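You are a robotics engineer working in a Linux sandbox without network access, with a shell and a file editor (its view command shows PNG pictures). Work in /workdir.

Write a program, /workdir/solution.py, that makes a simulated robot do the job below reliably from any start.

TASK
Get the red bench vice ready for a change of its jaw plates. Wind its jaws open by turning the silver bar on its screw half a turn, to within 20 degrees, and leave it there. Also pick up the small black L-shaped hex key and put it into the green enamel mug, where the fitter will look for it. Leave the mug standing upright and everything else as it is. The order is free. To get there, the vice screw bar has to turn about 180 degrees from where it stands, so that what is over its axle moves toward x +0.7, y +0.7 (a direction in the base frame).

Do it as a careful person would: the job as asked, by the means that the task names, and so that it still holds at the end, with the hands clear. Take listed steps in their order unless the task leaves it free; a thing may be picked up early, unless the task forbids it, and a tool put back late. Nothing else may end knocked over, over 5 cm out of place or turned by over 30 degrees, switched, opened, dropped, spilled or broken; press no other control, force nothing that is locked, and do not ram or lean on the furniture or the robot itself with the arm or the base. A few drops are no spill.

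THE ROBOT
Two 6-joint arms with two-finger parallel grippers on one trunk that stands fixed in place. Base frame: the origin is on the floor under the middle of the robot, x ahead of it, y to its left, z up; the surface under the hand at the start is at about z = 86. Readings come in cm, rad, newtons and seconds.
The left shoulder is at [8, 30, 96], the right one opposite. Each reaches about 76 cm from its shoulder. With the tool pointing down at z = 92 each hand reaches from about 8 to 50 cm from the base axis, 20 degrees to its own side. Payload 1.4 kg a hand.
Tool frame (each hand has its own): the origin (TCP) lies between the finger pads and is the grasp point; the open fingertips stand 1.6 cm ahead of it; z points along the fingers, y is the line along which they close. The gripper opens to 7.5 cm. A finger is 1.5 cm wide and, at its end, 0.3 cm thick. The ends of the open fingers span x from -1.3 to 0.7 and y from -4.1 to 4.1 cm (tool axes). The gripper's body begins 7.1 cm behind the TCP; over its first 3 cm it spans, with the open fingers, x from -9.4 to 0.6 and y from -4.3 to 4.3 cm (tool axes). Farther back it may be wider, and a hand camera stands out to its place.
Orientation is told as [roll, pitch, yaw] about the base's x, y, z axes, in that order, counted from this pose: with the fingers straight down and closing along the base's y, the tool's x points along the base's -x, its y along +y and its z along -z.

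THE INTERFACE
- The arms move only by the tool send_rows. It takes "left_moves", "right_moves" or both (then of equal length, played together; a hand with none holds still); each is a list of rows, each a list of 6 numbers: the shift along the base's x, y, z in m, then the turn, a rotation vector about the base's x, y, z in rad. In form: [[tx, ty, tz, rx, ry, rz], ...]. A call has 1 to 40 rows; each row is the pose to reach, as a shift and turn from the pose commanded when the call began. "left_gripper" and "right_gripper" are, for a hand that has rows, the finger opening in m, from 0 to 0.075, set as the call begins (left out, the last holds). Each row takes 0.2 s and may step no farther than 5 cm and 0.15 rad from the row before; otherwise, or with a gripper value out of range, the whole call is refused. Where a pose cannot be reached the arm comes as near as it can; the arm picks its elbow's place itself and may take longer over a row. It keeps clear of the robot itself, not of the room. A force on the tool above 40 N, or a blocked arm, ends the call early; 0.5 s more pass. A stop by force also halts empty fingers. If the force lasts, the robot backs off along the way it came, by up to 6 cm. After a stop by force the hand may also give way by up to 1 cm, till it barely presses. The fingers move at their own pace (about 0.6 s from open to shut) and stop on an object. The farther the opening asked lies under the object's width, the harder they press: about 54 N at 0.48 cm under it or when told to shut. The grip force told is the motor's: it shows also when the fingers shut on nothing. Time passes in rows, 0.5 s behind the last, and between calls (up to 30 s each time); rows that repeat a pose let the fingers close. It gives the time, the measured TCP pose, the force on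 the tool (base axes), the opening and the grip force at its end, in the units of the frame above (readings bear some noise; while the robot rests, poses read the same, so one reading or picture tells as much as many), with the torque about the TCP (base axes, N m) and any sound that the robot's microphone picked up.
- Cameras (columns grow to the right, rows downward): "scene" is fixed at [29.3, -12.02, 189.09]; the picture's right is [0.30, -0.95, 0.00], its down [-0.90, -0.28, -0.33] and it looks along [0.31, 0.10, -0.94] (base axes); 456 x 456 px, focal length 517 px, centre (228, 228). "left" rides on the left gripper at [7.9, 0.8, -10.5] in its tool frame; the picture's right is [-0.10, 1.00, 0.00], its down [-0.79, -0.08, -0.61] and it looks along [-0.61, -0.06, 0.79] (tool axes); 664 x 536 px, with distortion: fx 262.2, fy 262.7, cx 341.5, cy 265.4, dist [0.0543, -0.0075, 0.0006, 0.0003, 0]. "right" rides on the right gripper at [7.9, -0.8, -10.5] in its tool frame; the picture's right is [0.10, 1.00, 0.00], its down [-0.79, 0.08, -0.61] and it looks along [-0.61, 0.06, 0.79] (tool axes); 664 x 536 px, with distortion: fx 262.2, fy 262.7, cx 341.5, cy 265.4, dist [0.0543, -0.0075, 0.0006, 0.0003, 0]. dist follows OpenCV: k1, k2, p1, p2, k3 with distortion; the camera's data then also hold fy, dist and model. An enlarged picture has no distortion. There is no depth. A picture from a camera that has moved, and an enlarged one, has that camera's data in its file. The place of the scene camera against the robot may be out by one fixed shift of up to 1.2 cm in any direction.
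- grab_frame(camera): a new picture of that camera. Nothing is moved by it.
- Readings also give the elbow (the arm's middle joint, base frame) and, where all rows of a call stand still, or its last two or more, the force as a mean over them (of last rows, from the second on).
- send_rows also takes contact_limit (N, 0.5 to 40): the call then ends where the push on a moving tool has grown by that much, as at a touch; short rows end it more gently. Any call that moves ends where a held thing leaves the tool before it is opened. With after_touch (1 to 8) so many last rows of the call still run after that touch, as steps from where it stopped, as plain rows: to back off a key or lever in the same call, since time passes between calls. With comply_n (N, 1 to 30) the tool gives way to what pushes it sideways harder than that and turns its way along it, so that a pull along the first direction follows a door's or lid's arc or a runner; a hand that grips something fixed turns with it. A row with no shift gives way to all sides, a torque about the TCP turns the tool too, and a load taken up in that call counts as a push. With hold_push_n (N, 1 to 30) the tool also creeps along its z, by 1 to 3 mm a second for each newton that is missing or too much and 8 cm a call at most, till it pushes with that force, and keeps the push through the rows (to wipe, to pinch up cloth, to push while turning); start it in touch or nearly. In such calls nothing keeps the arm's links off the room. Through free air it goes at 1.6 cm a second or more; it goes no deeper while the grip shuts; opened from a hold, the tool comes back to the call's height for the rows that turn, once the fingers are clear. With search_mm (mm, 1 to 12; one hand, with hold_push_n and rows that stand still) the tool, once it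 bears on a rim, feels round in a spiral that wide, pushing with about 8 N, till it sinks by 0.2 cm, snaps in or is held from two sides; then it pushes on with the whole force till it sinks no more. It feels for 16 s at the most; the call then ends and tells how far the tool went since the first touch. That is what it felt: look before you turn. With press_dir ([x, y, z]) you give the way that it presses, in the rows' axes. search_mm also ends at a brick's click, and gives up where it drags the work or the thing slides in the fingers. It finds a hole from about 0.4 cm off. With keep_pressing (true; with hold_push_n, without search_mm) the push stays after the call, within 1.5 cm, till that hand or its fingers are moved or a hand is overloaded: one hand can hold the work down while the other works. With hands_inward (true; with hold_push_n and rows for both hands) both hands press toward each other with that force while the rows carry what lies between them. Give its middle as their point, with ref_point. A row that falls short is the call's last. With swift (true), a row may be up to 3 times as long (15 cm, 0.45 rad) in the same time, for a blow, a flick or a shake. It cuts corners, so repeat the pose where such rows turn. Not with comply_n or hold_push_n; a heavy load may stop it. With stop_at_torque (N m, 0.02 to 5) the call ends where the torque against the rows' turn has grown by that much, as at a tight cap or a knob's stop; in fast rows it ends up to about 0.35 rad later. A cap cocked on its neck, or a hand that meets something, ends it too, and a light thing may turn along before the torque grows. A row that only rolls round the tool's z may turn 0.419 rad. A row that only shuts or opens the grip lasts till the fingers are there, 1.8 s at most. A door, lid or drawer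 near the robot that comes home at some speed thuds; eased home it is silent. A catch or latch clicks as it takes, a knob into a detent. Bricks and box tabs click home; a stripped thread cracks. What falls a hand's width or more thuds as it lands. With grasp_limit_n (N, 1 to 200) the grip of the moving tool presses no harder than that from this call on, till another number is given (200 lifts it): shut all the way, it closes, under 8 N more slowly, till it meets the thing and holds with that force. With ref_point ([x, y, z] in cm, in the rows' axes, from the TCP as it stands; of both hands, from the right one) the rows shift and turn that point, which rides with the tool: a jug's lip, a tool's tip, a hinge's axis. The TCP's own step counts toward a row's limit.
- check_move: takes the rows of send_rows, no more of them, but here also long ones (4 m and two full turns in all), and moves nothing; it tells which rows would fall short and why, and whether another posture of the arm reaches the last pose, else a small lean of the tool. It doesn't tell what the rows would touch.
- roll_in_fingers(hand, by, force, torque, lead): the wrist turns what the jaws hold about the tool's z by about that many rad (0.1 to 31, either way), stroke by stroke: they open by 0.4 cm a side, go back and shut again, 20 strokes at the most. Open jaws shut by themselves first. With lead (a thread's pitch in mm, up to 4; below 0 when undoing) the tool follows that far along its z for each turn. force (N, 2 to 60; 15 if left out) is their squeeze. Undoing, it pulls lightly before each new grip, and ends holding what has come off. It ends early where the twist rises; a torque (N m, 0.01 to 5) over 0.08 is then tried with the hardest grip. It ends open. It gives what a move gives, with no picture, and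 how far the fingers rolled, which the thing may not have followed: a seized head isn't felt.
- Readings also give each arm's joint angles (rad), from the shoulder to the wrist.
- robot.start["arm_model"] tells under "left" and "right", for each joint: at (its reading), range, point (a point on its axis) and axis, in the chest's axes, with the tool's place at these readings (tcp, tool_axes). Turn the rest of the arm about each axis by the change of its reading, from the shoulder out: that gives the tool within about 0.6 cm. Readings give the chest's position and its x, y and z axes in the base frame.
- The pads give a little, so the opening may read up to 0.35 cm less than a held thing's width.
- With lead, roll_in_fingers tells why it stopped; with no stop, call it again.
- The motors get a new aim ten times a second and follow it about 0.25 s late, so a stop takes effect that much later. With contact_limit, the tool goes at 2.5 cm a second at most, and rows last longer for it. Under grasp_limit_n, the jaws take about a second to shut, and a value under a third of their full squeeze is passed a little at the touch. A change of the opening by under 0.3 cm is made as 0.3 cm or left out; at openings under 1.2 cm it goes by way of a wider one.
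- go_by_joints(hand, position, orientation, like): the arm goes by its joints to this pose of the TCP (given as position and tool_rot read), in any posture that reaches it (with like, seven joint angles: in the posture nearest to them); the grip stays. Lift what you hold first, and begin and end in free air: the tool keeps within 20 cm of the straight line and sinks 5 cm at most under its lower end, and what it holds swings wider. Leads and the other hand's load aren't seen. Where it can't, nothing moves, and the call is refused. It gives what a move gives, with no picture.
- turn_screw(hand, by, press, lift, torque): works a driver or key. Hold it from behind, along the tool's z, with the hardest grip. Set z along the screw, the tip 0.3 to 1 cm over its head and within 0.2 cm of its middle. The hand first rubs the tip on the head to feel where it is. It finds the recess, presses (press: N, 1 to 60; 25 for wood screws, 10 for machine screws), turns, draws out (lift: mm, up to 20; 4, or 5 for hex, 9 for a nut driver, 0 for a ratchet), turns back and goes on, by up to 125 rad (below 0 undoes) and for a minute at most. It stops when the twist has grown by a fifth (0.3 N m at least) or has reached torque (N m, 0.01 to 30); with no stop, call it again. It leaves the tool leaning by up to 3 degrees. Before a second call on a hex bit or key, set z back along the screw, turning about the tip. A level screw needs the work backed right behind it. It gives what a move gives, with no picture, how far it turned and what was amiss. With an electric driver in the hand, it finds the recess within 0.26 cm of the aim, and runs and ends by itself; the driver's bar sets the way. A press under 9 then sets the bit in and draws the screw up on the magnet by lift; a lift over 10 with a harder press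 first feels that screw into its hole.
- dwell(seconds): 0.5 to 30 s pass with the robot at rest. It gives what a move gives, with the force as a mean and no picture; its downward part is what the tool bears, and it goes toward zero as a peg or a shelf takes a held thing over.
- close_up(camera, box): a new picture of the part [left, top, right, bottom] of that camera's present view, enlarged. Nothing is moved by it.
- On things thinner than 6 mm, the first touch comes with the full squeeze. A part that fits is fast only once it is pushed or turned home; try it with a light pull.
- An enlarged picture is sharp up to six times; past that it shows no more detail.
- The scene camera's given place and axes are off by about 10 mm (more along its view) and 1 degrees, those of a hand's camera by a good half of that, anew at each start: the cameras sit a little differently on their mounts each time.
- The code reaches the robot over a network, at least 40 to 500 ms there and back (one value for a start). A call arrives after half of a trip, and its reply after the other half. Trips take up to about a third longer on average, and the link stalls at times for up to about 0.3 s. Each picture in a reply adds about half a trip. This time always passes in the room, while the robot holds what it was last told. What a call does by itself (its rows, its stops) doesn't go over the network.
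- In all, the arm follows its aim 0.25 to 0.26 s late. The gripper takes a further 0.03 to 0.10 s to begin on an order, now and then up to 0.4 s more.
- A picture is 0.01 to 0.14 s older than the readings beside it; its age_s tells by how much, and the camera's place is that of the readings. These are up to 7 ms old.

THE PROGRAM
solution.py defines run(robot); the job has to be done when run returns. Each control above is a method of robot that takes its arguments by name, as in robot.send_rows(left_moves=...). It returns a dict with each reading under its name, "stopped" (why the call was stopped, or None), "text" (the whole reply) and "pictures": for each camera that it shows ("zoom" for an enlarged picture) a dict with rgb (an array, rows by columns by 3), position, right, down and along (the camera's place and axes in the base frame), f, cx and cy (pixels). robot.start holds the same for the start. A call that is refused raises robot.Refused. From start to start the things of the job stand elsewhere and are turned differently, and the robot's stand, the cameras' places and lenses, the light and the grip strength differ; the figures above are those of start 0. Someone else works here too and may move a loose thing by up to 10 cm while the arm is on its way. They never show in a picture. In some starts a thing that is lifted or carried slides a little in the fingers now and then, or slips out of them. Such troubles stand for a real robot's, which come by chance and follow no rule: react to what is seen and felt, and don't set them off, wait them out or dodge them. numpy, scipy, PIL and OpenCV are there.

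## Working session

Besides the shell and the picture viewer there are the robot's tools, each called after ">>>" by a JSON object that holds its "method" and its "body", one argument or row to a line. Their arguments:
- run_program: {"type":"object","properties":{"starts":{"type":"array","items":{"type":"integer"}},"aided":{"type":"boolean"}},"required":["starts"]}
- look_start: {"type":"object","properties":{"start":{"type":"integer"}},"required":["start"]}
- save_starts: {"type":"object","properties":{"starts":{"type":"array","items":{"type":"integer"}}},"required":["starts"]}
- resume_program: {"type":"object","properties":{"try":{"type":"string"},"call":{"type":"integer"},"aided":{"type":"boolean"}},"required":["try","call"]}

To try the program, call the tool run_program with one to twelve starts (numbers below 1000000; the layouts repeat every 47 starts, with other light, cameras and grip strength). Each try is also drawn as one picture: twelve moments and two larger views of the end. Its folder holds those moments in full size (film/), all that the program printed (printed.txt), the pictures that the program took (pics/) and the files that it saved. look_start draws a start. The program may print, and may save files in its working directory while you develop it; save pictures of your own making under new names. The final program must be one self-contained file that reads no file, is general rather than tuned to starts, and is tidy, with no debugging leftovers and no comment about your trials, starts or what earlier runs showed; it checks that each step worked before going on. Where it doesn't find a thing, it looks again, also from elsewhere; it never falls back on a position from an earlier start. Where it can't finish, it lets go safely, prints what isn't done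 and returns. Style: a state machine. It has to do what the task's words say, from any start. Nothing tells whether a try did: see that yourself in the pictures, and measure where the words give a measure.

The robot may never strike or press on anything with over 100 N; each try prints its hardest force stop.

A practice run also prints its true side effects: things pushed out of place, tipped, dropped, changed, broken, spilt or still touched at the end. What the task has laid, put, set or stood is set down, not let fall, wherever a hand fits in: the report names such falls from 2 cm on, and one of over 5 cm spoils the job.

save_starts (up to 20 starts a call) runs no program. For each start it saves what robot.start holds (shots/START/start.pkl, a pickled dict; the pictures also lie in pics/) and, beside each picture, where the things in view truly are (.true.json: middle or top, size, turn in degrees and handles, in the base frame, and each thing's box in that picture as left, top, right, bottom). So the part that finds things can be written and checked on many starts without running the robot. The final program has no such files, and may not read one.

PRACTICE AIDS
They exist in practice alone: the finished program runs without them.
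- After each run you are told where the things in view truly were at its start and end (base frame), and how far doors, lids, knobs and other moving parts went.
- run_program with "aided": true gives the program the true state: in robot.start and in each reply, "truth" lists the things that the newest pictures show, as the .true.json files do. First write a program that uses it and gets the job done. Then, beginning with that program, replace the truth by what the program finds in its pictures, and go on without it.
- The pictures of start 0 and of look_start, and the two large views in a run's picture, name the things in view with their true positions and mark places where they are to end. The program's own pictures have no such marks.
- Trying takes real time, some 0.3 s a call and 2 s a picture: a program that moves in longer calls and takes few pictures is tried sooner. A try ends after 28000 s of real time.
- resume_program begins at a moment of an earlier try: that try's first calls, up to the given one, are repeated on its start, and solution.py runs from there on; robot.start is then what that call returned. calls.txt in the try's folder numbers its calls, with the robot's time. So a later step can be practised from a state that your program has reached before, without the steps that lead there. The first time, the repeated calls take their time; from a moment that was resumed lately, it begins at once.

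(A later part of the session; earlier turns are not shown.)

```bash
cd /workdir && cat src/a_head.py src/b_kin.py src/c_world.py
```

```text
"""Winds the bench vice open by half a turn and puts the hex key into the enamel mug.

Lengths are in cm and angles in rad, in the robot's base frame unless a name says otherwise.
"""
from dataclasses import dataclass, field, replace
from enum import Enum, auto
from itertools import product, takewhile

import cv2
import numpy as np
from scipy import ndimage
from scipy.optimize import linprog
from scipy.spatial.transform import Rotation

rad = np.radians
UP = np.array([0.0, 0.0, 1.0])
HANDS = ("left", "right")


class Trouble(Exception):
    """A step did not work out."""


def unit(v):
    return v / np.linalg.norm(v, axis=-1, keepdims=True)


def turn(axis, angle):
    """Rotation matrices about the x (0), y (1) or z (2) axis."""
    angle = np.asarray(angle, float)
    i, j = (axis + 1) % 3, (axis + 2) % 3
    R = np.zeros(angle.shape + (3, 3))
    R[..., axis, axis] = 1
    R[..., i, i] = R[..., j, j] = np.cos(angle)
    R[..., j, i] = np.sin(angle)
    R[..., i, j] = -np.sin(angle)
    return R


def spin(vector):
    return Rotation.from_rotvec(vector).as_matrix()


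def spin_of(R):
    return Rotation.from_matrix(R).as_rotvec()


def wrap(angle, period=2 * np.pi):
    return (angle + period / 2) % period - period / 2


def grid(*axes):
    """All combinations of the given values, as one flat array for each axis."""
    return [a.ravel() for a in np.meshgrid(*axes, indexing="ij")]


@dataclass
class Pose:
    """A place and an orientation, or a stack of them."""
    p: np.ndarray
    R: np.ndarray

    def __matmul__(self, other):
        return Pose(self.p + (self.R @ other.p[..., None])[..., 0], self.R @ other.R)

    def __getitem__(self, index):
        return Pose(self.p[index], self.R[index])

    def inverse(self):
        R = np.swapaxes(self.R, -1, -2)
        return Pose(-(R @ self.p[..., None])[..., 0], R)

    def apply(self, points):
        return self.p[..., None, :] + points @ np.swapaxes(self.R, -1, -2)

    def local(self, points):
        return (points - self.p) @ self.R

    def shifted(self, by):
        return Pose(self.p + by, self.R)

    @property
    def yaw(self):
        return np.arctan2(self.R[1, 0], self.R[0, 0])


ORIGIN = Pose(np.zeros(3), np.eye(3))


def angle_between(first, second):
    return np.linalg.norm(spin_of(first.R @ second.R.T))


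# ------------------------------------------------------------------ the arms

ARM_AXIS = {"left": np.array([6.0, 30.0, 96.0]), "right": np.array([6.0, -30.0, 96.0])}
SHOULDER, UPPER_ARM, FOREARM, WRIST = 2.0, 26.4, (-6.0, 24.5), 7.4
WRIST_TO_TCP = np.array([4.4, 0.0, 16.62])
JOINT_LOW = np.array([-2.58, -1.536, 0.035, -1.536, -1.536, -2.059])
JOINT_HIGH = np.array([2.58, 2.059, 3.054, 1.536, 1.536, 2.059])
PARKED = np.array([0.0, -0.2, 1.92, 1.36, 0.0, 0.0])
LOOKING_AHEAD = np.array([0.0, -0.2, 1.55, 0.0, 0.0, 0.0])
FRICTION_LAG = rad([0.25, 0.7, 0.42, 0.28, 0.33, 0.24])
TIP_Z, TIP_HALF, TIP_THICK, FINGER_SLANT = 1.6, 0.6, 0.3, 0.87
CAMERA_PLACE = np.array([7.9, 0.0, -10.5])
MUG_REACH = 82.0


def other_hand(hand):
    return HANDS[1 - HANDS.index(hand)]


def forward(hand, q):
    """The tool's pose and the shoulder, elbow and two wrist joints for the angles q."""
    R0 = turn(2, q[..., 0])
    R1 = R0 @ turn(1, q[..., 1])
    R2 = R1 @ turn(1, q[..., 2])
    R3 = R2 @ turn(1, q[..., 3])
    R = R3 @ turn(0, q[..., 4]) @ turn(2, q[..., 5])
    shoulder = ARM_AXIS[hand] + SHOULDER * R0[..., 0]
    elbow = shoulder + UPPER_ARM * R1[..., 2]
    pitch = elbow + FOREARM[0] * R2[..., 0] + FOREARM[1] * R2[..., 2]
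    wrist = pitch + WRIST * R3[..., 2]
    return Pose(wrist + R @ WRIST_TO_TCP, R), (shoulder, elbow, pitch, wrist)


def inverse(hand, tool):
    """Joint angles for the tool's pose, and how far they stay from the limits (below 0: out of reach)."""
    wrist = tool.p - tool.R @ WRIST_TO_TCP - ARM_AXIS[hand]
    base = np.arctan2(wrist[..., 1], wrist[..., 0])
    M = turn(2, -base) @ tool.R
    pitch = np.arctan2(M[..., 0, 2], M[..., 2, 2]) % (2 * np.pi)
    out = np.hypot(wrist[..., 0], wrist[..., 1]) - SHOULDER - WRIST * np.sin(pitch)
    up = wrist[..., 2] - WRIST * np.cos(pitch)
    fore, span = np.hypot(*FOREARM), np.hypot(out, up)
    bend = np.arccos(np.clip((span ** 2 - UPPER_ARM ** 2 - fore ** 2) / (2 * UPPER_ARM * fore), -1, 1))
    shoulder = np.arctan2(out, up) - np.arctan2(fore * np.sin(bend), UPPER_ARM + fore * np.cos(bend))
    elbow = bend - np.arctan2(*FOREARM)
    q = np.stack([base, shoulder, elbow, pitch - shoulder - elbow, -np.arcsin(np.clip(M[..., 1, 2], -1, 1)),
                  np.arctan2(M[..., 1, 0], M[..., 1, 1])], -1)
    slack = np.minimum(q - JOINT_LOW, JOINT_HIGH - q).min(-1)
    return q, np.minimum(slack, (UPPER_ARM + fore - span) / 8)


def postures_within(hand, low, high):
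    """Some thousands of postures, clear of the joints' limits, that have the tool within a box; and the tool's poses."""
    q = np.random.default_rng(0).uniform(JOINT_LOW + 0.15, JOINT_HIGH - 0.15, (400000, 6))
    tool = forward(hand, q)[0]
    within = ((tool.p > low) & (tool.p < high)).all(1) & (inverse(hand, tool)[1] > 0.14)
    return q[within], tool[within]


def finger_balls(opening):
    """Balls (x, y, z, radius) in the tool frame that fill the ends of the fingers."""
    profile = [(0.45, 1.45, 0.15), (-0.5, 1.45, 0.15), (0.45, 0.7, 0.2), (-1.1, 0.7, 0.2),
               (0.35, -0.3, 0.3), (-1.9, -0.3, 0.3), (0.25, -1.4, 0.4), (-2.7, -1.4, 0.4),
               (0.1, -2.8, 0.6), (-3.8, -2.8, 0.6)]
    return np.array([(x, side * (opening / 2 + r), z, r) for side in (-1, 1) for x, z, r in profile])


def hand_balls(hand, opening):
    """Balls that fill the rest of the hand, with its camera."""
    balls = [(x, side * (opening / 2 + 1.1), -5.9, 1.2) for side in (-1, 1) for x in (-0.4, -4.4, -8.8)]
    balls += [(x, side * 2.9, -8.6, 1.7) for side in (-1, 1) for x in (-0.9, -4.4, -7.9)]
    balls += [(-4.4, 0, -12, 3.4), (-4.4, 0, -16.6, 4.2), (2.5, 0, -13, 0.9), (5.5, 0, -13, 0.9)]
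    return np.array(balls + [(9.2, 0.9 if hand == "left" else -0.9, -12.3, 1.8)])


def arm_balls(hand, q, opening, fingers=True):
    """Centres and radii of balls that fill the arm at the joint angles q."""
    tool, (_, elbow, pitch, wrist) = forward(hand, q)
    balls = hand_balls(hand, opening)
    if fingers:
        balls = np.vstack([balls, finger_balls(opening)])
    links = np.stack([(pitch + wrist) / 2, pitch, 0.7 * pitch + 0.3 * elbow, 0.4 * pitch + 0.6 * elbow], -2)
    return np.concatenate([tool.apply(balls[:, :3]), links], -2), np.r_[balls[:, 3], 4.5, 4.5, 4.0, 4.0]


def split(start, goal, shift, angle):
    """Poses along the straight way to the goal, in steps of at most the given shift and angle."""
    rotation = spin_of(goal.R @ start.R.T)
    steps = int(max(np.linalg.norm(goal.p - start.p) / shift, np.linalg.norm(rotation) / angle)) + 1
    return [Pose(start.p + (goal.p - start.p) * t, spin(rotation * t) @ start.R)
            for t in np.arange(1, steps + 1) / steps]


def nearest_joints(hand, tool):
    """Joint angles that bring the fingertips to their place, with the tool turned as the wrist allows."""
    tip = tool.p + TIP_Z * tool.R[:, 2]
    for _ in range(4):
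        q = np.clip(inverse(hand, tool)[0], JOINT_LOW + 0.02, JOINT_HIGH - 0.02)
        R = forward(hand, q)[0].R
        tool = Pose(tip - TIP_Z * R[:, 2], R)
    return q


class Arm:
    """One arm: what it was told, what it reads, where its tool truly is, and its moves.

    Each joint trails its command by its friction, so fine moves add that lag to the command.
    """

    def __init__(self, robot, hand):
        self.robot, self.hand = robot, hand
        self.note(robot.start)
        self.told = self.read
        self.side = np.zeros(6)                         # the way in which each joint last moved
        self.shift, self.twist = np.zeros(3), np.eye(3)  # from the tool as it is read to the true one
        self.sighted = (None, self.read)                # what the camera last found, and from where
        self.pressing = False                           # whether the command lies beyond something touched

    def note(self, reply):
        R = Rotation.from_euler("xyz", reply[self.hand + "_tool_rot"]).as_matrix() @ np.diag([-1.0, 1.0, -1.0])
        self.read = Pose(np.array(reply[self.hand + "_position"], float), R)
        self.opening = reply[self.hand + "_grip_width"]

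    @property
    def q(self):
        return inverse(self.hand, self.read)[0]

    @property
    def pose(self):
        return Pose(self.read.p + self.shift, self.twist @ self.read.R)

    def correct(self, pose):
        """Takes note that the tool truly has this pose."""
        self.shift, self.twist = pose.p - self.read.p, pose.R @ self.read.R.T

    def joints_for(self, goal):
        return nearest_joints(self.hand, Pose(goal.p - self.shift, self.twist.T @ goal.R))

    def off(self, goal):
        """How far the fingertips are from where they are in the goal."""
        return np.linalg.norm(goal.p - self.pose.p + TIP_Z * (goal.R - self.pose.R)[:, 2])

    def send(self, poses, opening=None):
        """Commands the poses one after the other."""
        steps, last, grip = [], self.told, {}
        for pose in poses:
            steps += split(last, pose, 4.5, 0.14)
            last = pose
        if opening is not None:
            grip[self.hand + "_gripper"] = opening / 100
        while steps:
            rows = [[*((s.p - self.told.p) / 100).tolist(), *spin_of(s.R @ self.told.R.T).tolist()] for s in steps[:40]]
            rows = list(takewhile(lambda row: max(map(abs, row)) < 1.45, rows))
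            reply = self.robot.send_rows(**{self.hand + "_moves": rows}, **grip)
            self.note(reply)
            if reply["stopped"]:
                self.pressing, self.told = False, self.read
                raise Trouble("the %s arm was stopped: %s" % (self.hand, reply["stopped"]))
            self.told, steps = steps[len(rows) - 1], steps[len(rows):]

    def anchor(self):
        """In free air, counts the next move from the readings, so that no error is carried along."""
        if not self.pressing:
            self.told = forward(self.hand, self.q + FRICTION_LAG * self.side)[0]

    def follow(self, goals, pressing=False):
        """Moves through nearby poses, with each joint's friction allowed for."""
        self.anchor()
        q = inverse(self.hand, self.told)[0] - FRICTION_LAG * self.side
        poses = []
        for goal in goals:
            ahead = self.joints_for(goal)
            self.side = np.clip(self.side + (ahead - q) / rad(0.06), -1, 1)
            poses.append(forward(self.hand, ahead + FRICTION_LAG * self.side)[0])
            q = ahead
        self.send(poses + poses[-1:])
        self.pressing = pressing

    def slide(self, goal, step=1.5, pressing=False):
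        """Moves the tool straight to the goal."""
        self.follow(split(self.pose, goal, step, 0.08), pressing)

    def reach(self, goal, within=0.15, step=1.5):
        """Moves the tool straight to the goal, and corrects what is left."""
        self.slide(goal, step)
        for _ in range(3):
            if within < self.off(goal) < 2.5:
                self.slide(goal)
        if self.off(goal) > within + 1.0:
            raise Trouble("the %s hand did not get to its place" % self.hand)

    def sweep(self, qs, opening=None):
        """Follows a dense path of joint angles."""
        path = forward(self.hand, qs)[0]
        length = np.maximum(np.linalg.norm(np.diff(path.p, axis=0), axis=1) / 3.0,
                            np.linalg.norm(spin_of(path.R[1:] @ np.swapaxes(path.R[:-1], 1, 2)), axis=1) / 0.11)
        along = np.r_[0, np.cumsum(length + 1e-6)]
        marks = np.linspace(0, along[-1], int(along[-1]) + 2)[1:]
        rows = forward(self.hand, np.stack([np.interp(marks, along, column) for column in qs.T], -1))[0]
        self.anchor()
        self.send([rows[i] for i in range(len(marks))], opening)
        self.side, self.pressing = np.clip((qs[-1] - self.q) / FRICTION_LAG, -1, 1), False
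        if np.linalg.norm(self.told.p - self.read.p) > 4:
            raise Trouble("the %s arm was held up on its way" % self.hand)

    def touch_down(self, goal):
        """Lowers the tool in small steps until the fingertips bear on what they are to rest on at the goal."""
        heights = []
        for depth in np.arange(-0.4, 2.5, 0.3):
            self.follow([goal.shifted(-depth * UP)], pressing=True)
            heights.append(self.read.p[2])
            if depth > 0.3 and heights[-3] - heights[-1] < 0.25:
                return self.correct(self.pose.shifted(UP * (goal.p[2] - self.pose.p[2])))
        raise Trouble("the fingers found nothing under them")

    def grip(self, opening):
        self.send([self.told] * 4, opening)


# ------------------------------------------------------------------ the things

BENCH_Z = 86.0
# The vice's frame: origin in the middle of the bar, x along the screw into the bench, z up.
BAR_HEIGHT, BAR_HALF, BAR_RADIUS, HUB_RADIUS = 4.6, 8.3, 0.5, 1.45
BENCH_EDGE, BENCH_ENDS = 6.1, (-55.0, 18.0)
VICE_BOXES = [((5.0, -7.2, 3.5), (10.3, 7.2, 7.4)), ((3.4, -4.0, -4.6), (11.4, 4.0, 7.4)),
              ((2.4, -4.0, -4.6), (11.4, 4.0, 5.0)), ((1.6, -4.0, -4.6), (19.3, 4.0, 2.7)),
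              ((6.6, -8.6, -4.6), (19.3, 8.6, -2.6))]
MUG_OUTER, MUG_INNER, MUG_HEIGHT, MUG_FLOOR, MUG_HANDLE = 4.35, 4.0, 8.0, 0.4, 7.5
DISC_RADIUS, DISC_HEIGHT = 2.8, 1.4
# The key's frame: origin in its corner, the long leg along -x, the short leg along +y.
KEY_LONG, KEY_SHORT, KEY_RADIUS, KEY_BEND = 9.2, 3.35, 0.27, 0.8
KEY_MIDDLE = np.array([-KEY_LONG / 2, 0.0, 0.0])
ROBOT_PLATE = ((-12.0, -38.0, 0.0), (13.0, 38.0, 92.5))


def box_distance(points, low, high):
    low, high = np.array(low), np.array(high)
    d = np.abs(points - (low + high) / 2) - (high - low) / 2
    return np.linalg.norm(np.maximum(d, 0), axis=-1) + np.minimum(d.max(-1), 0)


def post_distance(points, centre, radius, top, inner=None):
    """Distance to an upright cylinder, or to a tube if its inner radius is given."""
    r = np.linalg.norm(points[..., :2] - centre[:2], axis=-1)
    side = r - radius if inner is None else np.maximum(r - radius, inner - r)
    above = points[..., 2] - top
    return np.hypot(np.maximum(side, 0), np.maximum(above, 0)) + np.minimum(np.maximum(side, above), 0)


@dataclass
class World:
    """Where the things are believed to be."""
    vice: Pose = None
    mug: np.ndarray = None                        # the middle of its foot
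    handle: float = None                          # the direction of the mug's handle
    disc: np.ndarray = None                       # the middle of the top of the disc under the key
    key: Pose = None
    clutter: list = field(default_factory=list)   # the poses and half sizes of boxes round other things
    other_arm: tuple = None

    def shift(self, by):
        self.vice, self.key = (pose and pose.shifted(by) for pose in (self.vice, self.key))
        self.mug, self.disc = (None if point is None else point + by for point in (self.mug, self.disc))
        self.clutter = [(pose.shifted(by), half) for pose, half in self.clutter]

    def inside_bench(self, points):
        """How far the points are from the bench's front edge and ends, below 0 if they are not over it."""
        depth, along, _ = np.moveaxis(self.vice.local(points), -1, 0)
        return np.minimum(depth - BENCH_EDGE, np.minimum(along - BENCH_ENDS[0], BENCH_ENDS[1] - along))

    def bench_distance(self, points):
        return box_distance(self.vice.local(points), (BENCH_EDGE, -200, -90), (90, 200, -BAR_HEIGHT))

    def disc_distance(self, points):
        if self.disc is None:
            return np.full(points.shape[:-1], np.inf)
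        return post_distance(points, self.disc, DISC_RADIUS, self.disc[2])

    def distance(self, points, bar=True, bench=True, disc=True):
        """Distance from the points to the nearest thing."""
        d = [box_distance(points, *ROBOT_PLATE)]
        if self.vice is None:
            d.append(points[..., 2] - BENCH_Z - BAR_HEIGHT - 7.4)
        else:
            local = self.vice.local(points)
            d += [box_distance(local, *box) for box in VICE_BOXES]
            if bar:
                d.append(np.hypot(np.maximum(np.abs(local[..., 0]) - 1.0, 0),
                                  np.maximum(np.hypot(local[..., 1], local[..., 2]) - BAR_HALF, 0)))
            if bench:
                d.append(self.bench_distance(points))
        if disc:
            d.append(self.disc_distance(points))
        if self.mug is not None:
            top = self.mug[2] + MUG_HEIGHT
            d.append(post_distance(points, self.mug, MUG_OUTER, top, MUG_INNER))
            if self.handle is None:
                d.append(post_distance(points, self.mug, MUG_HANDLE, top - 0.8, MUG_OUTER))
            else:
                d.append(post_distance(points, self.mug + turn(2, self.handle)[:, 0] * 6.0, 1.6, top - 0.8))
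        d += [box_distance(pose.local(points), -half, half) for pose, half in self.clutter]
        if self.other_arm is not None:
            d += [np.linalg.norm(points - c, axis=-1) - r - 2 for c, r in zip(*self.other_arm)]
        return np.min(d, axis=0)

    def clearance(self, hand, q, opening, fingers=True, load=None, **which):
        """The room about the arm, and about the points of a load, given in the tool's frame."""
        centres, radii = arm_balls(hand, q, opening, fingers)
        room = (self.distance(centres, **which) - radii).min(-1)
        if load is not None:
            room = np.minimum(room, self.distance(forward(hand, q)[0].apply(load), **which).min(-1) - KEY_RADIUS)
        return room


def plan_transfer(world, hand, start, goal, opening, load=None, margin=3.5):
    """A path of joint angles between two postures, arched up at the shoulder as far as needed."""
    t = np.linspace(0, 1, 41)[:, None]
    best, best_score = None, -np.inf
    for late in (0.0, 0.2):
        blend = np.clip((t - late) / (1 - 2 * late), 0, 1)
        arch = np.minimum(np.minimum(t, 1 - t) / (late or 0.3), 1)
        for lift in (0.0, 0.08, 0.16, 0.25, 0.35, 0.5, 0.7):
            qs = start + (goal - start) * blend
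            qs[:, 1:2] = np.maximum(qs[:, 1:2] - lift * arch, JOINT_LOW[1] + 0.3)
            room = world.clearance(hand, qs, opening, load=load)
            wanted = np.minimum(margin, np.minimum(room[0] + 15 * t[:, 0], room[-1] + 15 * (1 - t[:, 0])))
            score = min((room - wanted).min(), 0) - lift - late
            if score > best_score:
                best, best_score, tightest = qs, score, room.min() - min(room[0], room[-1], 1.0)
    if tightest < -0.3:
        raise Trouble("no free way for the %s arm" % hand)
    return best


def plan_view(world, screen, camera, hand, goal, points, opening, margin, load=None):
    """The tool's pose nearest to the goal in which its camera sees the points from above, past what screens them.

    The camera is a view in the tool's frame.
    """
    out = unit((goal.p - ARM_AXIS[hand]) * (1, 1, 0))
    across = np.cross(UP, out)
    back, up, aside, angle, kind = grid([-4, 0, 2, 4, 7, 10, 14, 19], [0, 2, 4, 7, 10, 14, 19], [-8, -4, 0, 4, 8],
                                        rad(np.arange(-45, 46, 15)), [0, 1])
    shift = np.outer(-back, out) + np.outer(up, UP) + np.outer(aside, across)
    tool = Pose(goal.p + shift, spin(np.where(kind[:, None], across, goal.R[:, 1]) * angle[:, None]) @ goal.R)
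    q, slack = inverse(hand, tool)
    eye = (tool @ camera.pose).p
    hidden = 1 - camera.shows(camera.project(tool.inverse().apply(points))).mean(-1)
    rise = np.arcsin(unit(eye - points.mean(0))[:, 2])
    cost = np.linalg.norm(shift, axis=1) + 14 * np.abs(angle) + 60 * hidden + 50 * np.maximum(rad(28) - rise, 0)
    ok = np.flatnonzero(slack > 0.05)
    ok = ok[np.argsort(cost[ok])[:1200]]
    room = world.clearance(hand, q[ok], opening, load=load)
    cost = cost[ok] + 12 * np.maximum(margin - room, 0)
    if screen is not None:
        rays = points + (eye[ok, None] - points) * np.array([0.1, 0.2, 0.35, 0.5, 0.7])[:, None, None, None]
        cost += 60 * (screen.distance(rays, bar=False, bench=False, disc=False).min(0) < 0).mean(-1)
    if len(ok) == 0 or room[cost.argmin()] < margin / 2:
        raise Trouble("the %s hand has no place to look from" % hand)
    return tool[ok[cost.argmin()]]
```

```bash
cd /workdir && cat src/f_vision.py src/g_shapes.py src/i_cameras.py
```

```text
# ------------------------------------------------------------------ fitting outlines to pictures

DIRECTIONS = 24


@dataclass
class View:
    """A picture, its camera (axes: right, down, along) and where it shows the room rather than the robot."""
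    rgb: np.ndarray
    pose: Pose
    focal: np.ndarray
    centre: np.ndarray
    seen: np.ndarray
    distortion: tuple = (0.0, 0.0)

    @classmethod
    def of(cls, picture):
        axes = np.stack([picture[name] for name in ("right", "down", "along")], -1).astype(float)
        rgb = np.asarray(picture["rgb"], np.float32)
        return cls(rgb, Pose(np.array(picture["position"], float), Rotation.from_matrix(axes).as_matrix()),
                   np.array([picture["f"], picture.get("fy", picture["f"])], float),
                   np.array([picture["cx"], picture["cy"]], float) - 0.5,
                   np.ones(rgb.shape[:2], np.uint8), tuple(picture.get("dist", (0.0, 0.0))[:2]))

    @property
    def size(self):
        return np.array(self.seen.shape[::-1])

    def project(self, points):
        local = self.pose.local(points)
        xy = local[..., :2] / np.maximum(local[..., 2:], 0.5)
        r2 = np.minimum((xy ** 2).sum(-1, keepdims=True), 4)
        return xy * (1 + self.distortion[0] * r2 + self.distortion[1] * r2 ** 2) * self.focal + self.centre

    def ray(self, pixels):
        xy = (pixels - self.centre) / self.focal
        return np.concatenate([xy, np.ones_like(xy[..., :1])], -1) @ self.pose.R.T

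    def at_level(self, pixels, z):
        ray = self.ray(np.asarray(pixels, float))
        return self.pose.p + ray * (z - self.pose.p[2]) / ray[..., 2:]

    def shows(self, pixels):
        x, y = np.moveaxis(np.clip(np.round(pixels), -1, self.size).astype(int) + 1, -1, 0)
        return np.pad(self.seen, 1)[y, x] > 0

    def mask(self, points):
        """The pixels within the convex hull of the points."""
        hull = cv2.convexHull(np.clip(self.project(points), -5000, 5000).astype(np.int32))
        return cv2.fillConvexPoly(np.zeros_like(self.seen), hull, 1) > 0

    def hide(self, points):
        self.seen[self.mask(points)] = 0

    def aimed(self, point, half, density, level=False):
        """The part within half cm of the point, at density px/cm, as seen straight at it or straight down."""
        along = -UP if level else unit(point - self.pose.p)
        right = unit(np.cross(self.pose.R[:, 1], along))
        pose = Pose(self.pose.p, np.stack([right, np.cross(along, right), along], -1))
        local, side = pose.local(point), int(2 * half * density)
        view = View(None, pose, np.full(2, density * local[2]), side / 2 - density * local[:2], None)
        pixels = np.stack(np.meshgrid(np.arange(side), np.arange(side)), -1)
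        source = self.project(pose.p + 50 * view.ray(pixels)).astype(np.float32)
        shrink = np.linalg.norm(source[side // 2, side // 2 + 1] - source[side // 2, side // 2])
        rgb = cv2.GaussianBlur(self.rgb, (0, 0), 0.4 * shrink) if shrink > 1.3 else self.rgb
        view.rgb = cv2.remap(rgb, source, None, cv2.INTER_LINEAR, borderMode=cv2.BORDER_REPLICATE)
        view.seen = cv2.remap(self.seen, source, None, cv2.INTER_NEAREST)
        return view


def redness(rgb):
    return np.clip(((rgb[..., 0] - rgb[..., 1:].max(-1)) / (rgb[..., 0] + 12) - 0.2) / 0.35, 0, 1)


def greenness(rgb):
    return np.clip(((rgb[..., 1] - rgb[..., ::2].max(-1)) / (rgb[..., 1] + 12) - 0.04) / 0.25, 0, 1)


def gradients(view, cue, blur):
    """Gradients (x + iy, by channel) that point out of a thing with this cue, in units of a faint edge."""
    if cue == "any":
        image, faint = np.log(view.rgb + 12), 0.14
    elif cue == "dark":
        image, faint = np.log(view.rgb.mean(-1) + 12), 0.1
    else:
        image, faint = -(redness if cue == "red" else greenness)(view.rgb), 0.2
    image = cv2.GaussianBlur(image, (0, 0), blur).reshape(*view.seen.shape, -1)
    dy, dx = np.gradient(image, axis=(0, 1))
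    return ((dx + 1j * dy) * (2.5 * np.hypot(blur, 0.8) / faint) * view.seen[..., None]).astype(np.complex64)


def agreement(gradient, normal, cue):
    """How well gradients fit an edge with the given normal (x + iy): near 1 for a clear edge, 0 by chance."""
    along = gradient * np.conj(normal)
    power = (np.abs(gradient) ** 2).mean(-1)
    twice = (along ** 2).real.mean(-1) / (power + 1)
    signed = {"any": 0.0, "dark": 0.3}.get(cue, 0.5)
    return (1 - signed) * twice + signed * along.real.mean(-1) / np.sqrt(power + 1)


@dataclass
class Shape:
    """What shows of a thing: the outline of some convex solids, and some closed curves."""
    cue: str
    solids: list
    curves: list = ()
    covers: list = ()       # solids that only hide a part of the outline
    cores: list = ()        # the axes of thin dark rods, as pairs of points
    gaps: list = ()         # where those rods must not go on
    weight: float = 1.0

    @property
    def first_part(self):
        return [*self.solids, *self.curves][0]

    def placed(self, pose):
        return replace(self, **{name: [pose.apply(points) for points in getattr(self, name)]
                                for name in ("solids", "curves", "covers", "cores", "gaps")})

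    def edges(self, view, pose, spacing):
        """Points on the edges, in the thing's frame, and the outward normals there in the picture."""
        covered = np.zeros(view.seen.shape, np.uint8)
        loops = []
        for solid in [*self.solids, *self.covers]:
            pixels = view.project(pose.apply(solid))
            hull = cv2.convexHull(pixels.astype(np.float32), returnPoints=False)[:, 0]
            cv2.fillConvexPoly(covered, (np.clip(pixels[hull], -2000, 2000) * 8).astype(np.int32), 1, shift=3)
            loops.append((solid[hull], pixels[hull], True))
        loops[len(self.solids):] = [(curve, view.project(pose.apply(curve)), False) for curve in self.curves]
        points, normals = [], []
        for corners, pixels, outline in loops:
            step = (np.roll(pixels, -1, 0) - pixels) @ (1, 1j)
            reached = np.r_[0, np.cumsum(np.abs(step))]
            marks = np.arange(spacing / 2, min(reached[-1], 600 * spacing), spacing)
            i = np.searchsorted(reached, marks) - 1
            part = ((marks - reached[i]) / np.abs(step[i]))[:, None]
            point, normal = corners[i] * (1 - part) + np.roll(corners, -1, 0)[i] * part, -1j * step[i] / np.abs(step[i])
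            outside = view.project(pose.apply(point)) + 1.8 * np.stack([normal.real, normal.imag], -1)
            keep = ~(replace(view, seen=covered).shows(outside) & outline)
            points.append(point[keep])
            normals.append(normal[keep])
        return np.vstack(points), np.concatenate(normals)


@dataclass
class Fit:
    pose: Pose
    quality: np.ndarray     # for each shape: how clearly the edges in view show
    share: np.ndarray       # for each shape: how much of it is in view
    score: float


def search(view, shapes, poses, reach, count, spacing=4.0):
    """Shifts each of the poses by up to reach px across the view; returns the best few distinct results."""
    normals = np.exp(2j * np.pi * np.arange(DIRECTIONS) / DIRECTIONS)
    margin, window, maps = reach + 30, 2 * reach + 1, {}
    for cue in {shape.cue for shape in shapes}:
        gradient = gradients(view, cue, 0.9)
        maps[cue] = [np.pad(agreement(gradient, n, cue).astype(np.float32), 2 * margin) for n in normals]
    found = []
    for pose in poses:
        total = np.zeros((window, window), np.float32)
        for shape in shapes:
            points, normal = shape.edges(view, pose, spacing)
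            pixels = np.clip(np.round(view.project(pose.apply(points))), -margin, view.size + margin - 1).astype(int)
            part = np.zeros_like(total)
            for (x, y), i in zip(pixels + 2 * margin - reach, np.round(np.angle(normal) / (2 * np.pi) * DIRECTIONS)):
                part += maps[shape.cue][int(i)][y:y + window, x:x + window]
            total += part * shape.weight / max(len(points), 1)
        middle = pose.apply(points).mean(0) if len(points) else pose.p
        for _ in range(3):
            _, value, _, (x, y) = cv2.minMaxLoc(total)
            shift = view.pose.R[:, :2] @ (np.array([x, y]) - reach) * view.pose.local(middle)[2] / view.focal[0]
            found.append((value, pose.shifted(shift), view.project(pose.apply(shapes[0].first_part[[0, -1]]) + shift)))
            cv2.circle(total, (x, y), 4, -1.0, -1)
    best = []
    for value, pose, marks in sorted(found, key=lambda item: -item[0]):
        if len(best) < count and all(np.abs(marks - other).max() > 3 for _, other in best):
            best.append((pose, marks))
    return [pose for pose, _ in best]


@dataclass
class Prior:
    """An expected pose, and how far the thing may be shifted along and turned about the axes of a frame."""
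    pose: Pose
    frame: Pose
    spread: np.ndarray

    def offset(self, pose):
        R = pose.R @ self.pose.R.T
        shift = pose.p + R @ (self.frame.p - self.pose.p) - self.frame.p
        return np.r_[shift @ self.frame.R, spin_of(R) @ self.frame.R]

    def moved(self, offset):
        R = spin(self.frame.R @ offset[3:])
        return Pose(self.frame.p + self.frame.R @ offset[:3] + R @ (self.pose.p - self.frame.p), R @ self.pose.R)

    def samples(self, count):
        draws = np.random.default_rng(0).uniform(-1.6, 1.6, (count, 6)) * self.spread
        return [self.pose] + [self.moved(draw) for draw in draws]


def edge_profiles(view, gradient, shape, pose, offsets):
    """The shape's edge points that are in view, their normals, and the gradients along those normals."""
    points, normal = shape.edges(view, pose, 3.0)
    pixels = view.project(pose.apply(points))
    shown = view.shows(pixels)
    points, normal = points[shown], normal[shown, None]
    at = (pixels[shown] @ (1, 1j))[:, None] + normal * offsets
    profile = np.stack([ndimage.map_coordinates(channel, [at.imag, at.real], order=1)
                        for channel in np.moveaxis(gradient, -1, 0)], -1)
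    return points, normal, profile, shown.mean() if len(shown) else 0.0


def thinness(view, core, hidden):
    """How clearly a thin rod stands out from like-coloured ground on both its sides, up to 1."""
    points = np.linspace(*core, 24)
    across = unit(np.cross(core[1] - core[0], points - view.pose.p))
    pixels = view.project(points + across * np.r_[-0.48, 0.48, np.linspace(-0.27, 0.27, 7)][:, None, None])
    rgb = ndimage.uniform_filter1d(cv2.remap(view.rgb, pixels.astype(np.float32), None, cv2.INTER_LINEAR), 4, axis=1)
    light = np.log(rgb.mean(-1) + 12)
    contrast = np.maximum(light[:2].min(0) - light[2:].min(0), light[2:].max(0) - light[:2].max(0))
    unlike = np.ptp(np.log((rgb[0] + 12) / (rgb[1] + 12)), axis=-1)
    clear = np.clip((contrast - 0.06) / 0.22, -0.3, 1) - np.clip(3 * unlike - 0.6, 0, 1)
    return np.where(view.shows(pixels).all(0), clear, hidden).mean()


def refine(view, shapes, prior, pose):
    """Draws the shapes' edges onto the nearest edges in the view."""
    gradient = {cue: gradients(view, cue, 0.8) for cue in {shape.cue for shape in shapes}}
    offset = prior.offset(pose)
    for reach in (5, 4, 3, 2.5, 2, 1.5, 1.5):
        offsets = np.arange(-reach - 1, reach + 1.1, 0.5)
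        poses = [prior.moved(offset + 1e-4 * row) for row in np.vstack([np.eye(6), np.zeros(6)])]
        A, b = np.diag(prior.spread ** -2.0), -offset / prior.spread ** 2
        for shape in shapes:
            points, normal, profile, _ = edge_profiles(view, gradient[shape.cue], shape, poses[-1], offsets)
            if len(points) == 0:
                continue
            slope = (profile * np.conj(normal[..., None])).real
            slope = np.linalg.norm(slope, axis=-1) if shape.cue == "any" else slope[..., 0]
            clear = np.maximum(agreement(profile, normal[..., None], shape.cue), 0)
            peak = (slope[:, 1:-1] >= slope[:, :-2]) & (slope[:, 1:-1] > slope[:, 2:])
            merit = (clear * np.abs(slope) ** 0.3 * np.exp(-(offsets / reach) ** 2))[:, 1:-1] * peak
            rows, i = np.arange(len(points)), merit.argmax(1) + 1
            before, top, after = slope[rows, i - 1], slope[rows, i], slope[rows, i + 1]
            miss = offsets[i] + np.clip(0.25 * (after - before) / np.maximum(2 * top - before - after, 1e-6), -0.3, 0.3)
            weight = clear[rows, i] * peak[rows, i - 1] / (1 + (2 * miss / reach) ** 2) * shape.weight * 25 / max(len(points), 40)
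            pixels = np.array([view.project(p.apply(points)) @ (1, 1j) for p in poses])
            J = ((pixels[:-1] - pixels[-1]) * np.conj(normal[:, 0])).real / 1e-4
            A += (J * weight) @ J.T
            b += J @ (weight * miss)
        offset = offset + np.linalg.solve(A, b)
    pose = prior.moved(offset)
    quality, share = np.zeros((2, len(shapes)))
    for i, shape in enumerate(shapes):
        _, normal, profile, share[i] = edge_profiles(view, gradient[shape.cue], shape, pose, np.array([-3, 3, -0.8, 0, 0.8]))
        if share[i]:
            slope = np.linalg.norm((profile * np.conj(normal[..., None])).real, axis=-1) + 1e-3
            sharp = np.clip(1.4 * (1 - slope[:, :2].min(1) / slope[:, 2:].max(1)), 0, 1)
            quality[i] = (agreement(profile[:, 2:], normal[..., None], shape.cue).max(1) * sharp).mean()
        if shape.cores:
            quality[i] = (quality[i] + np.mean([thinness(view, pose.apply(core), 0.4) for core in shape.cores])) / 2
            quality[i] -= 0.4 * max([thinness(view, pose.apply(gap), 0.0) - 0.3 for gap in shape.gaps] + [0.0])
    score = np.average(quality * np.sqrt(share), weights=[shape.weight for shape in shapes])
    return Fit(pose, quality, share, score - 0.006 * np.sum((offset / prior.spread) ** 2))


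def locate(view, shapes, prior, middle, half, density, reach, guesses=50):
    """Finds the shapes, which lie within half cm of the middle, up to reach cm from where they are expected."""
    along, poses = unit(middle - view.pose.p), []
    for pose in prior.samples(guesses):
        shift = pose.p + pose.R @ prior.pose.local(middle) - middle
        poses.append(pose.shifted(along * (shift @ along) - shift))
    starts = search(view.aimed(middle, half + reach, density), shapes, poses, int(reach * density), 6)
    fine = view.aimed(middle, half + reach, 1.8 * density)
    return max((refine(fine, shapes, prior, start) for start in starts), key=lambda fit: fit.score)


def standing(view, pose, like):
    """The pose moved along the line of sight to the height of another, and tilted like it."""
    p = view.pose.p + (pose.p - view.pose.p) * (like.p[2] - view.pose.p[2]) / (pose.p[2] - view.pose.p[2])
    return Pose(p, turn(2, pose.yaw - like.yaw) @ like.R)


def scan(view, shapes, poses, half, density, reach, count=6):
    """Finds shapes that stand like one of the poses, up to reach cm from it, the best fit first."""
    middle = np.mean([pose.apply(shapes[0].first_part).mean(0) for pose in poses], 0)
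    starts = search(view.aimed(middle, half + reach, density, True), shapes, poses, int(reach * density), count)
    fits = []
    for start in starts:
        fine = view.aimed(start.p, 2 * half, 1.5 * density, True)
        fit = refine(fine, shapes, Prior(start, Pose(start.p, np.eye(3)), np.r_[2, 2, 1.5, rad([1, 1, 10])]), start)
        fits.append(replace(fit, pose=standing(view, fit.pose, start)))
    return sorted(fits, key=lambda fit: -fit.score)


# ------------------------------------------------------------------ what the things look like


def ring(centre, axis, radius, count=24):
    axis = unit(np.array(axis, float))
    first = unit(np.cross(axis, (0.3, 0.5, 0.81)))
    angles = np.arange(count)[:, None] * 2 * np.pi / count
    return np.array(centre) + radius * (np.cos(angles) * first + np.sin(angles) * np.cross(axis, first))


def rod(start, end, radius, count=12):
    axis = np.subtract(end, start)
    return np.vstack([ring(start, axis, radius, count), ring(end, axis, radius, count)])


def slab(profile, half_width, chamfer=0.25):
    """A solid with the (x, z) profile between y = -half_width and +half_width, its edges broken."""
    profile = np.array(profile, float)
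    inner = profile + chamfer * np.sign(profile.mean(0) - profile)
    return np.array([(x, side * y, z) for side in (-1, 1)
                     for outline, y in ((profile, half_width - chamfer), (inner, half_width)) for x, z in outline])


VICE = Shape("red", [
    np.vstack([ring((x, y, z), UP, 1.4, 16) for x in (8.0, 17.7) for y in (-7.0, 7.0) for z in (-4.6, -3.9)]),
    slab([(1.9, -2.3), (1.9, 1.8), (3.9, 7.4), (7.0, 7.4), (7.0, -1.8), (3.0, -1.8)], 3.6),
    slab([(5.1, 4.9), (5.1, 7.4), (10.1, 7.4), (10.1, 4.9)], 6.9),
    slab([(7.5, -3.5), (7.5, 7.4), (10.6, 7.4), (13.2, 2.4), (13.2, -3.5)], 3.7),
    slab([(7.5, -3.5), (7.5, 0.5), (18.9, 0.5), (18.9, -3.5)], 4.0),
])
HUB = Shape("any", [rod((-1.3, 0, 0), (1.5, 0, 0), HUB_RADIUS, 20)], weight=0.3)
BAR = Shape("any", [solid for end in bar_direction([0, np.pi]) for solid in (
    rod(end * HUB_RADIUS, end * 7.3, BAR_RADIUS),
    np.vstack([rod(end * 7.2, end * 7.8, 0.66), ring(end * BAR_HALF, end, 0.2, 6)]))], weight=0.7)

KEY_LINE = np.array([(-KEY_LONG, 0, 0), (-KEY_BEND, 0, 0), (-0.4, 0.11, 0), (-0.11, 0.4, 0), (0, KEY_BEND, 0), (0, KEY_SHORT, 0)])
KEY = Shape("dark", [rod(a, b, KEY_RADIUS, 8) for a, b in zip(KEY_LINE, KEY_LINE[1:])],
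            cores=[KEY_LINE[:2], KEY_LINE[-2:]],
            gaps=[end + np.outer((0.6, 2.0), way) for end, way in ((KEY_LINE[0], (-1, 0, 0)), (KEY_LINE[-1], (0, 1, 0)))])
KEY_PIECE = Shape("dark", [rod((-2, 0, 0), (2, 0, 0), KEY_RADIUS, 8)], cores=[np.array([(-2.0, 0, 0), (2.0, 0, 0)])])
DISC = Shape("any", [rod((0, 0, -DISC_HEIGHT), (0, 0, -0.1), DISC_RADIUS, 32)], [ring((0, 0, 0), UP, DISC_RADIUS - 0.1, 32)])
MUG_BODY = Shape("green", [np.vstack([ring((0, 0, z), UP, r, 32) for z, r in ((0, 3.7), (0.6, 4.25), (7.7, 4.25))])],
                 covers=[ring((0, 0, MUG_HEIGHT), UP, MUG_OUTER + 0.4)], weight=0.6)
MUG_RIM = Shape("any", [], [ring((0, 0, MUG_HEIGHT - 0.1), UP, r, 32) for r in (MUG_INNER, MUG_OUTER)])

MUG_EAR = rod((4.4, 0, 4.4), (7.5, 0, 4.4), 2.6)

# Along a finger: z, and how far its inner and outer face stand off from the half opening.
FINGER_PROFILE = [(1.5, 0.0, 0.32), (-0.4, 0.05, 0.52), (-4.25, 0.35, 2.0), (-6.0, 0.4, 2.75)]
GRIPPER_BODY = np.array(list(product((0.8, -9.4), (-7.0, 0.0, 7.0), (-5.7, -9.0, -12.0))))


def finger_shape(opening, margin=0.0):
    return Shape("any", [np.array([(x, side * (opening / 2 + y), z + margin) for z, inner, outer in pair
                                   for y in (inner - margin, outer + margin)
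                                   for x in (TIP_HALF, -TIP_HALF - FINGER_SLANT * (1.5 - z))])
                         for side in (-1, 1) for pair in zip(FINGER_PROFILE, FINGER_PROFILE[1:])])
# ------------------------------------------------------------------ the cameras


@dataclass
class Target:
    """Something by which a hand finds its place: its shapes in the frame of its pose, and points that span it."""
    name: str
    shapes: list
    pose: Pose
    points: np.ndarray
    screen: World = None        # what may stand in the line of sight
    least_rise: float = -1.0    # how steeply, at the least, the camera has to look down on it


def key_target(world):
    shapes, points = [KEY], world.key.apply(KEY_POINTS)
    if world.disc is not None and np.linalg.norm(points - world.disc, axis=1).min() < 8:
        shapes.append(replace(DISC, weight=0.7).placed(world.key.inverse() @ Pose(world.disc, np.eye(3))))
        points = np.vstack([points, ring(world.disc, UP, DISC_RADIUS, 6)])
    return Target("key", shapes, world.key, points, replace(world, clutter=[], other_arm=None), 0.12)


def giver_target(giver, held):
    fingers = replace(finger_shape(giver.opening), covers=[GRIPPER_BODY])
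    points = np.vstack([held.apply(KEY_POINTS), [(0, 0, -4), (-5, 0, -4)]])
    return Target("other hand", [fingers, KEY.placed(held)], giver.pose, giver.pose.apply(points))


def mug_target(world):
    points = np.vstack([ring(world.mug + z * UP, UP, MUG_OUTER + 0.5, count) for z, count in ((MUG_HEIGHT, 12), (2, 4))])
    return Target("mug", [MUG_RIM, MUG_BODY], Pose(world.mug, np.eye(3)), points)


def vice_target(world):
    points = np.vstack([ring((0, 0, 0), (1, 0, 0), 6.0, 10), [(0, 0, 0), (5, -7, 7), (5, 7, 7), (7, -8, -4), (7, 8, -4)]])
    return Target("vice", [VICE, HUB], world.vice, world.vice.apply(points))


def without_gripper(view, opening):
    """A view in a tool's frame, with that tool masked out."""
    return without(view, (finger_shape(opening, 0.12).solids + [GRIPPER_BODY], ORIGIN))


class Cameras:
    """Pictures as views, with the robot masked out and the cameras' places corrected."""

    def __init__(self, robot, arms):
        self.robot, self.arms = robot, arms
        self.scene = View.of(robot.start["pictures"]["scene"])
        self.scene_shift = np.zeros(3)
        self.mounts = {}
        for hand, arm in arms.items():
            view = View.of(robot.start["pictures"][hand])
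            self.mounts[hand] = replace(view, pose=arm.read.inverse() @ view.pose)

    def from_above(self, point=None, half=None):
        """The scene camera's whole picture, or an enlarged one of what lies within half cm of the point."""
        if point is None:
            view = View.of(self.robot.grab_frame(camera="scene")["pictures"]["scene"])
        else:
            point, size = point - self.scene_shift, self.scene.size
            half = int(np.clip(half * self.scene.focal[0] / self.scene.pose.local(point)[2], size.min() / 12, size.min() / 2))
            middle = np.clip(self.scene.project(point), half, size - half).astype(int)
            box = [*(middle - half).tolist(), *(middle + half).tolist()]
            view = View.of(self.robot.close_up(camera="scene", box=box)["pictures"]["zoom"])
        view.pose = view.pose.shifted(self.scene_shift)
        for arm in self.arms.values():
            for centre, radius in zip(*arm_balls(arm.hand, arm.q, arm.opening)):
                view.hide(ring(centre, centre - view.pose.p, radius + 1.5, 10))
        return view

    def in_tool(self, hand, opening):
        """A hand's camera in the tool's frame, with the gripper masked out."""
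        return without_gripper(self.mounts[hand], opening)

    def picture(self, arm):
        arm.note(self.robot.dwell(seconds=0.5))
        return np.asarray(self.robot.grab_frame(camera=arm.hand)["pictures"][arm.hand]["rgb"], np.float32)

    def from_hand(self, arm):
        rgb, view = self.picture(arm), self.in_tool(arm.hand, arm.opening)
        return replace(view, rgb=rgb, pose=arm.pose @ view.pose)

    def shows(self, arm, points):
        """The share of the points that the hand's camera has in view."""
        view = self.in_tool(arm.hand, arm.opening)
        return view.shows(view.project(arm.pose.local(points))).mean()

    def calibrate(self, arm):
        """Finds where the camera sits from the open fingers in its picture; False if they show poorly."""
        view = without(replace(self.mounts[arm.hand], rgb=self.picture(arm)), ([GRIPPER_BODY], ORIGIN))
        prior = Prior(ORIGIN, view.pose, np.r_[0.35, 0.35, 0.8, rad([0.5, 0.5, 0.5])])
        fit = locate(view, [finger_shape(arm.opening)], prior, -UP, 7.5, 11, 1.5, 30)
        if fit.quality[0] > 0.65:
            self.mounts[arm.hand].pose = fit.pose.inverse() @ view.pose
        return fit.quality[0] > 0.65
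```

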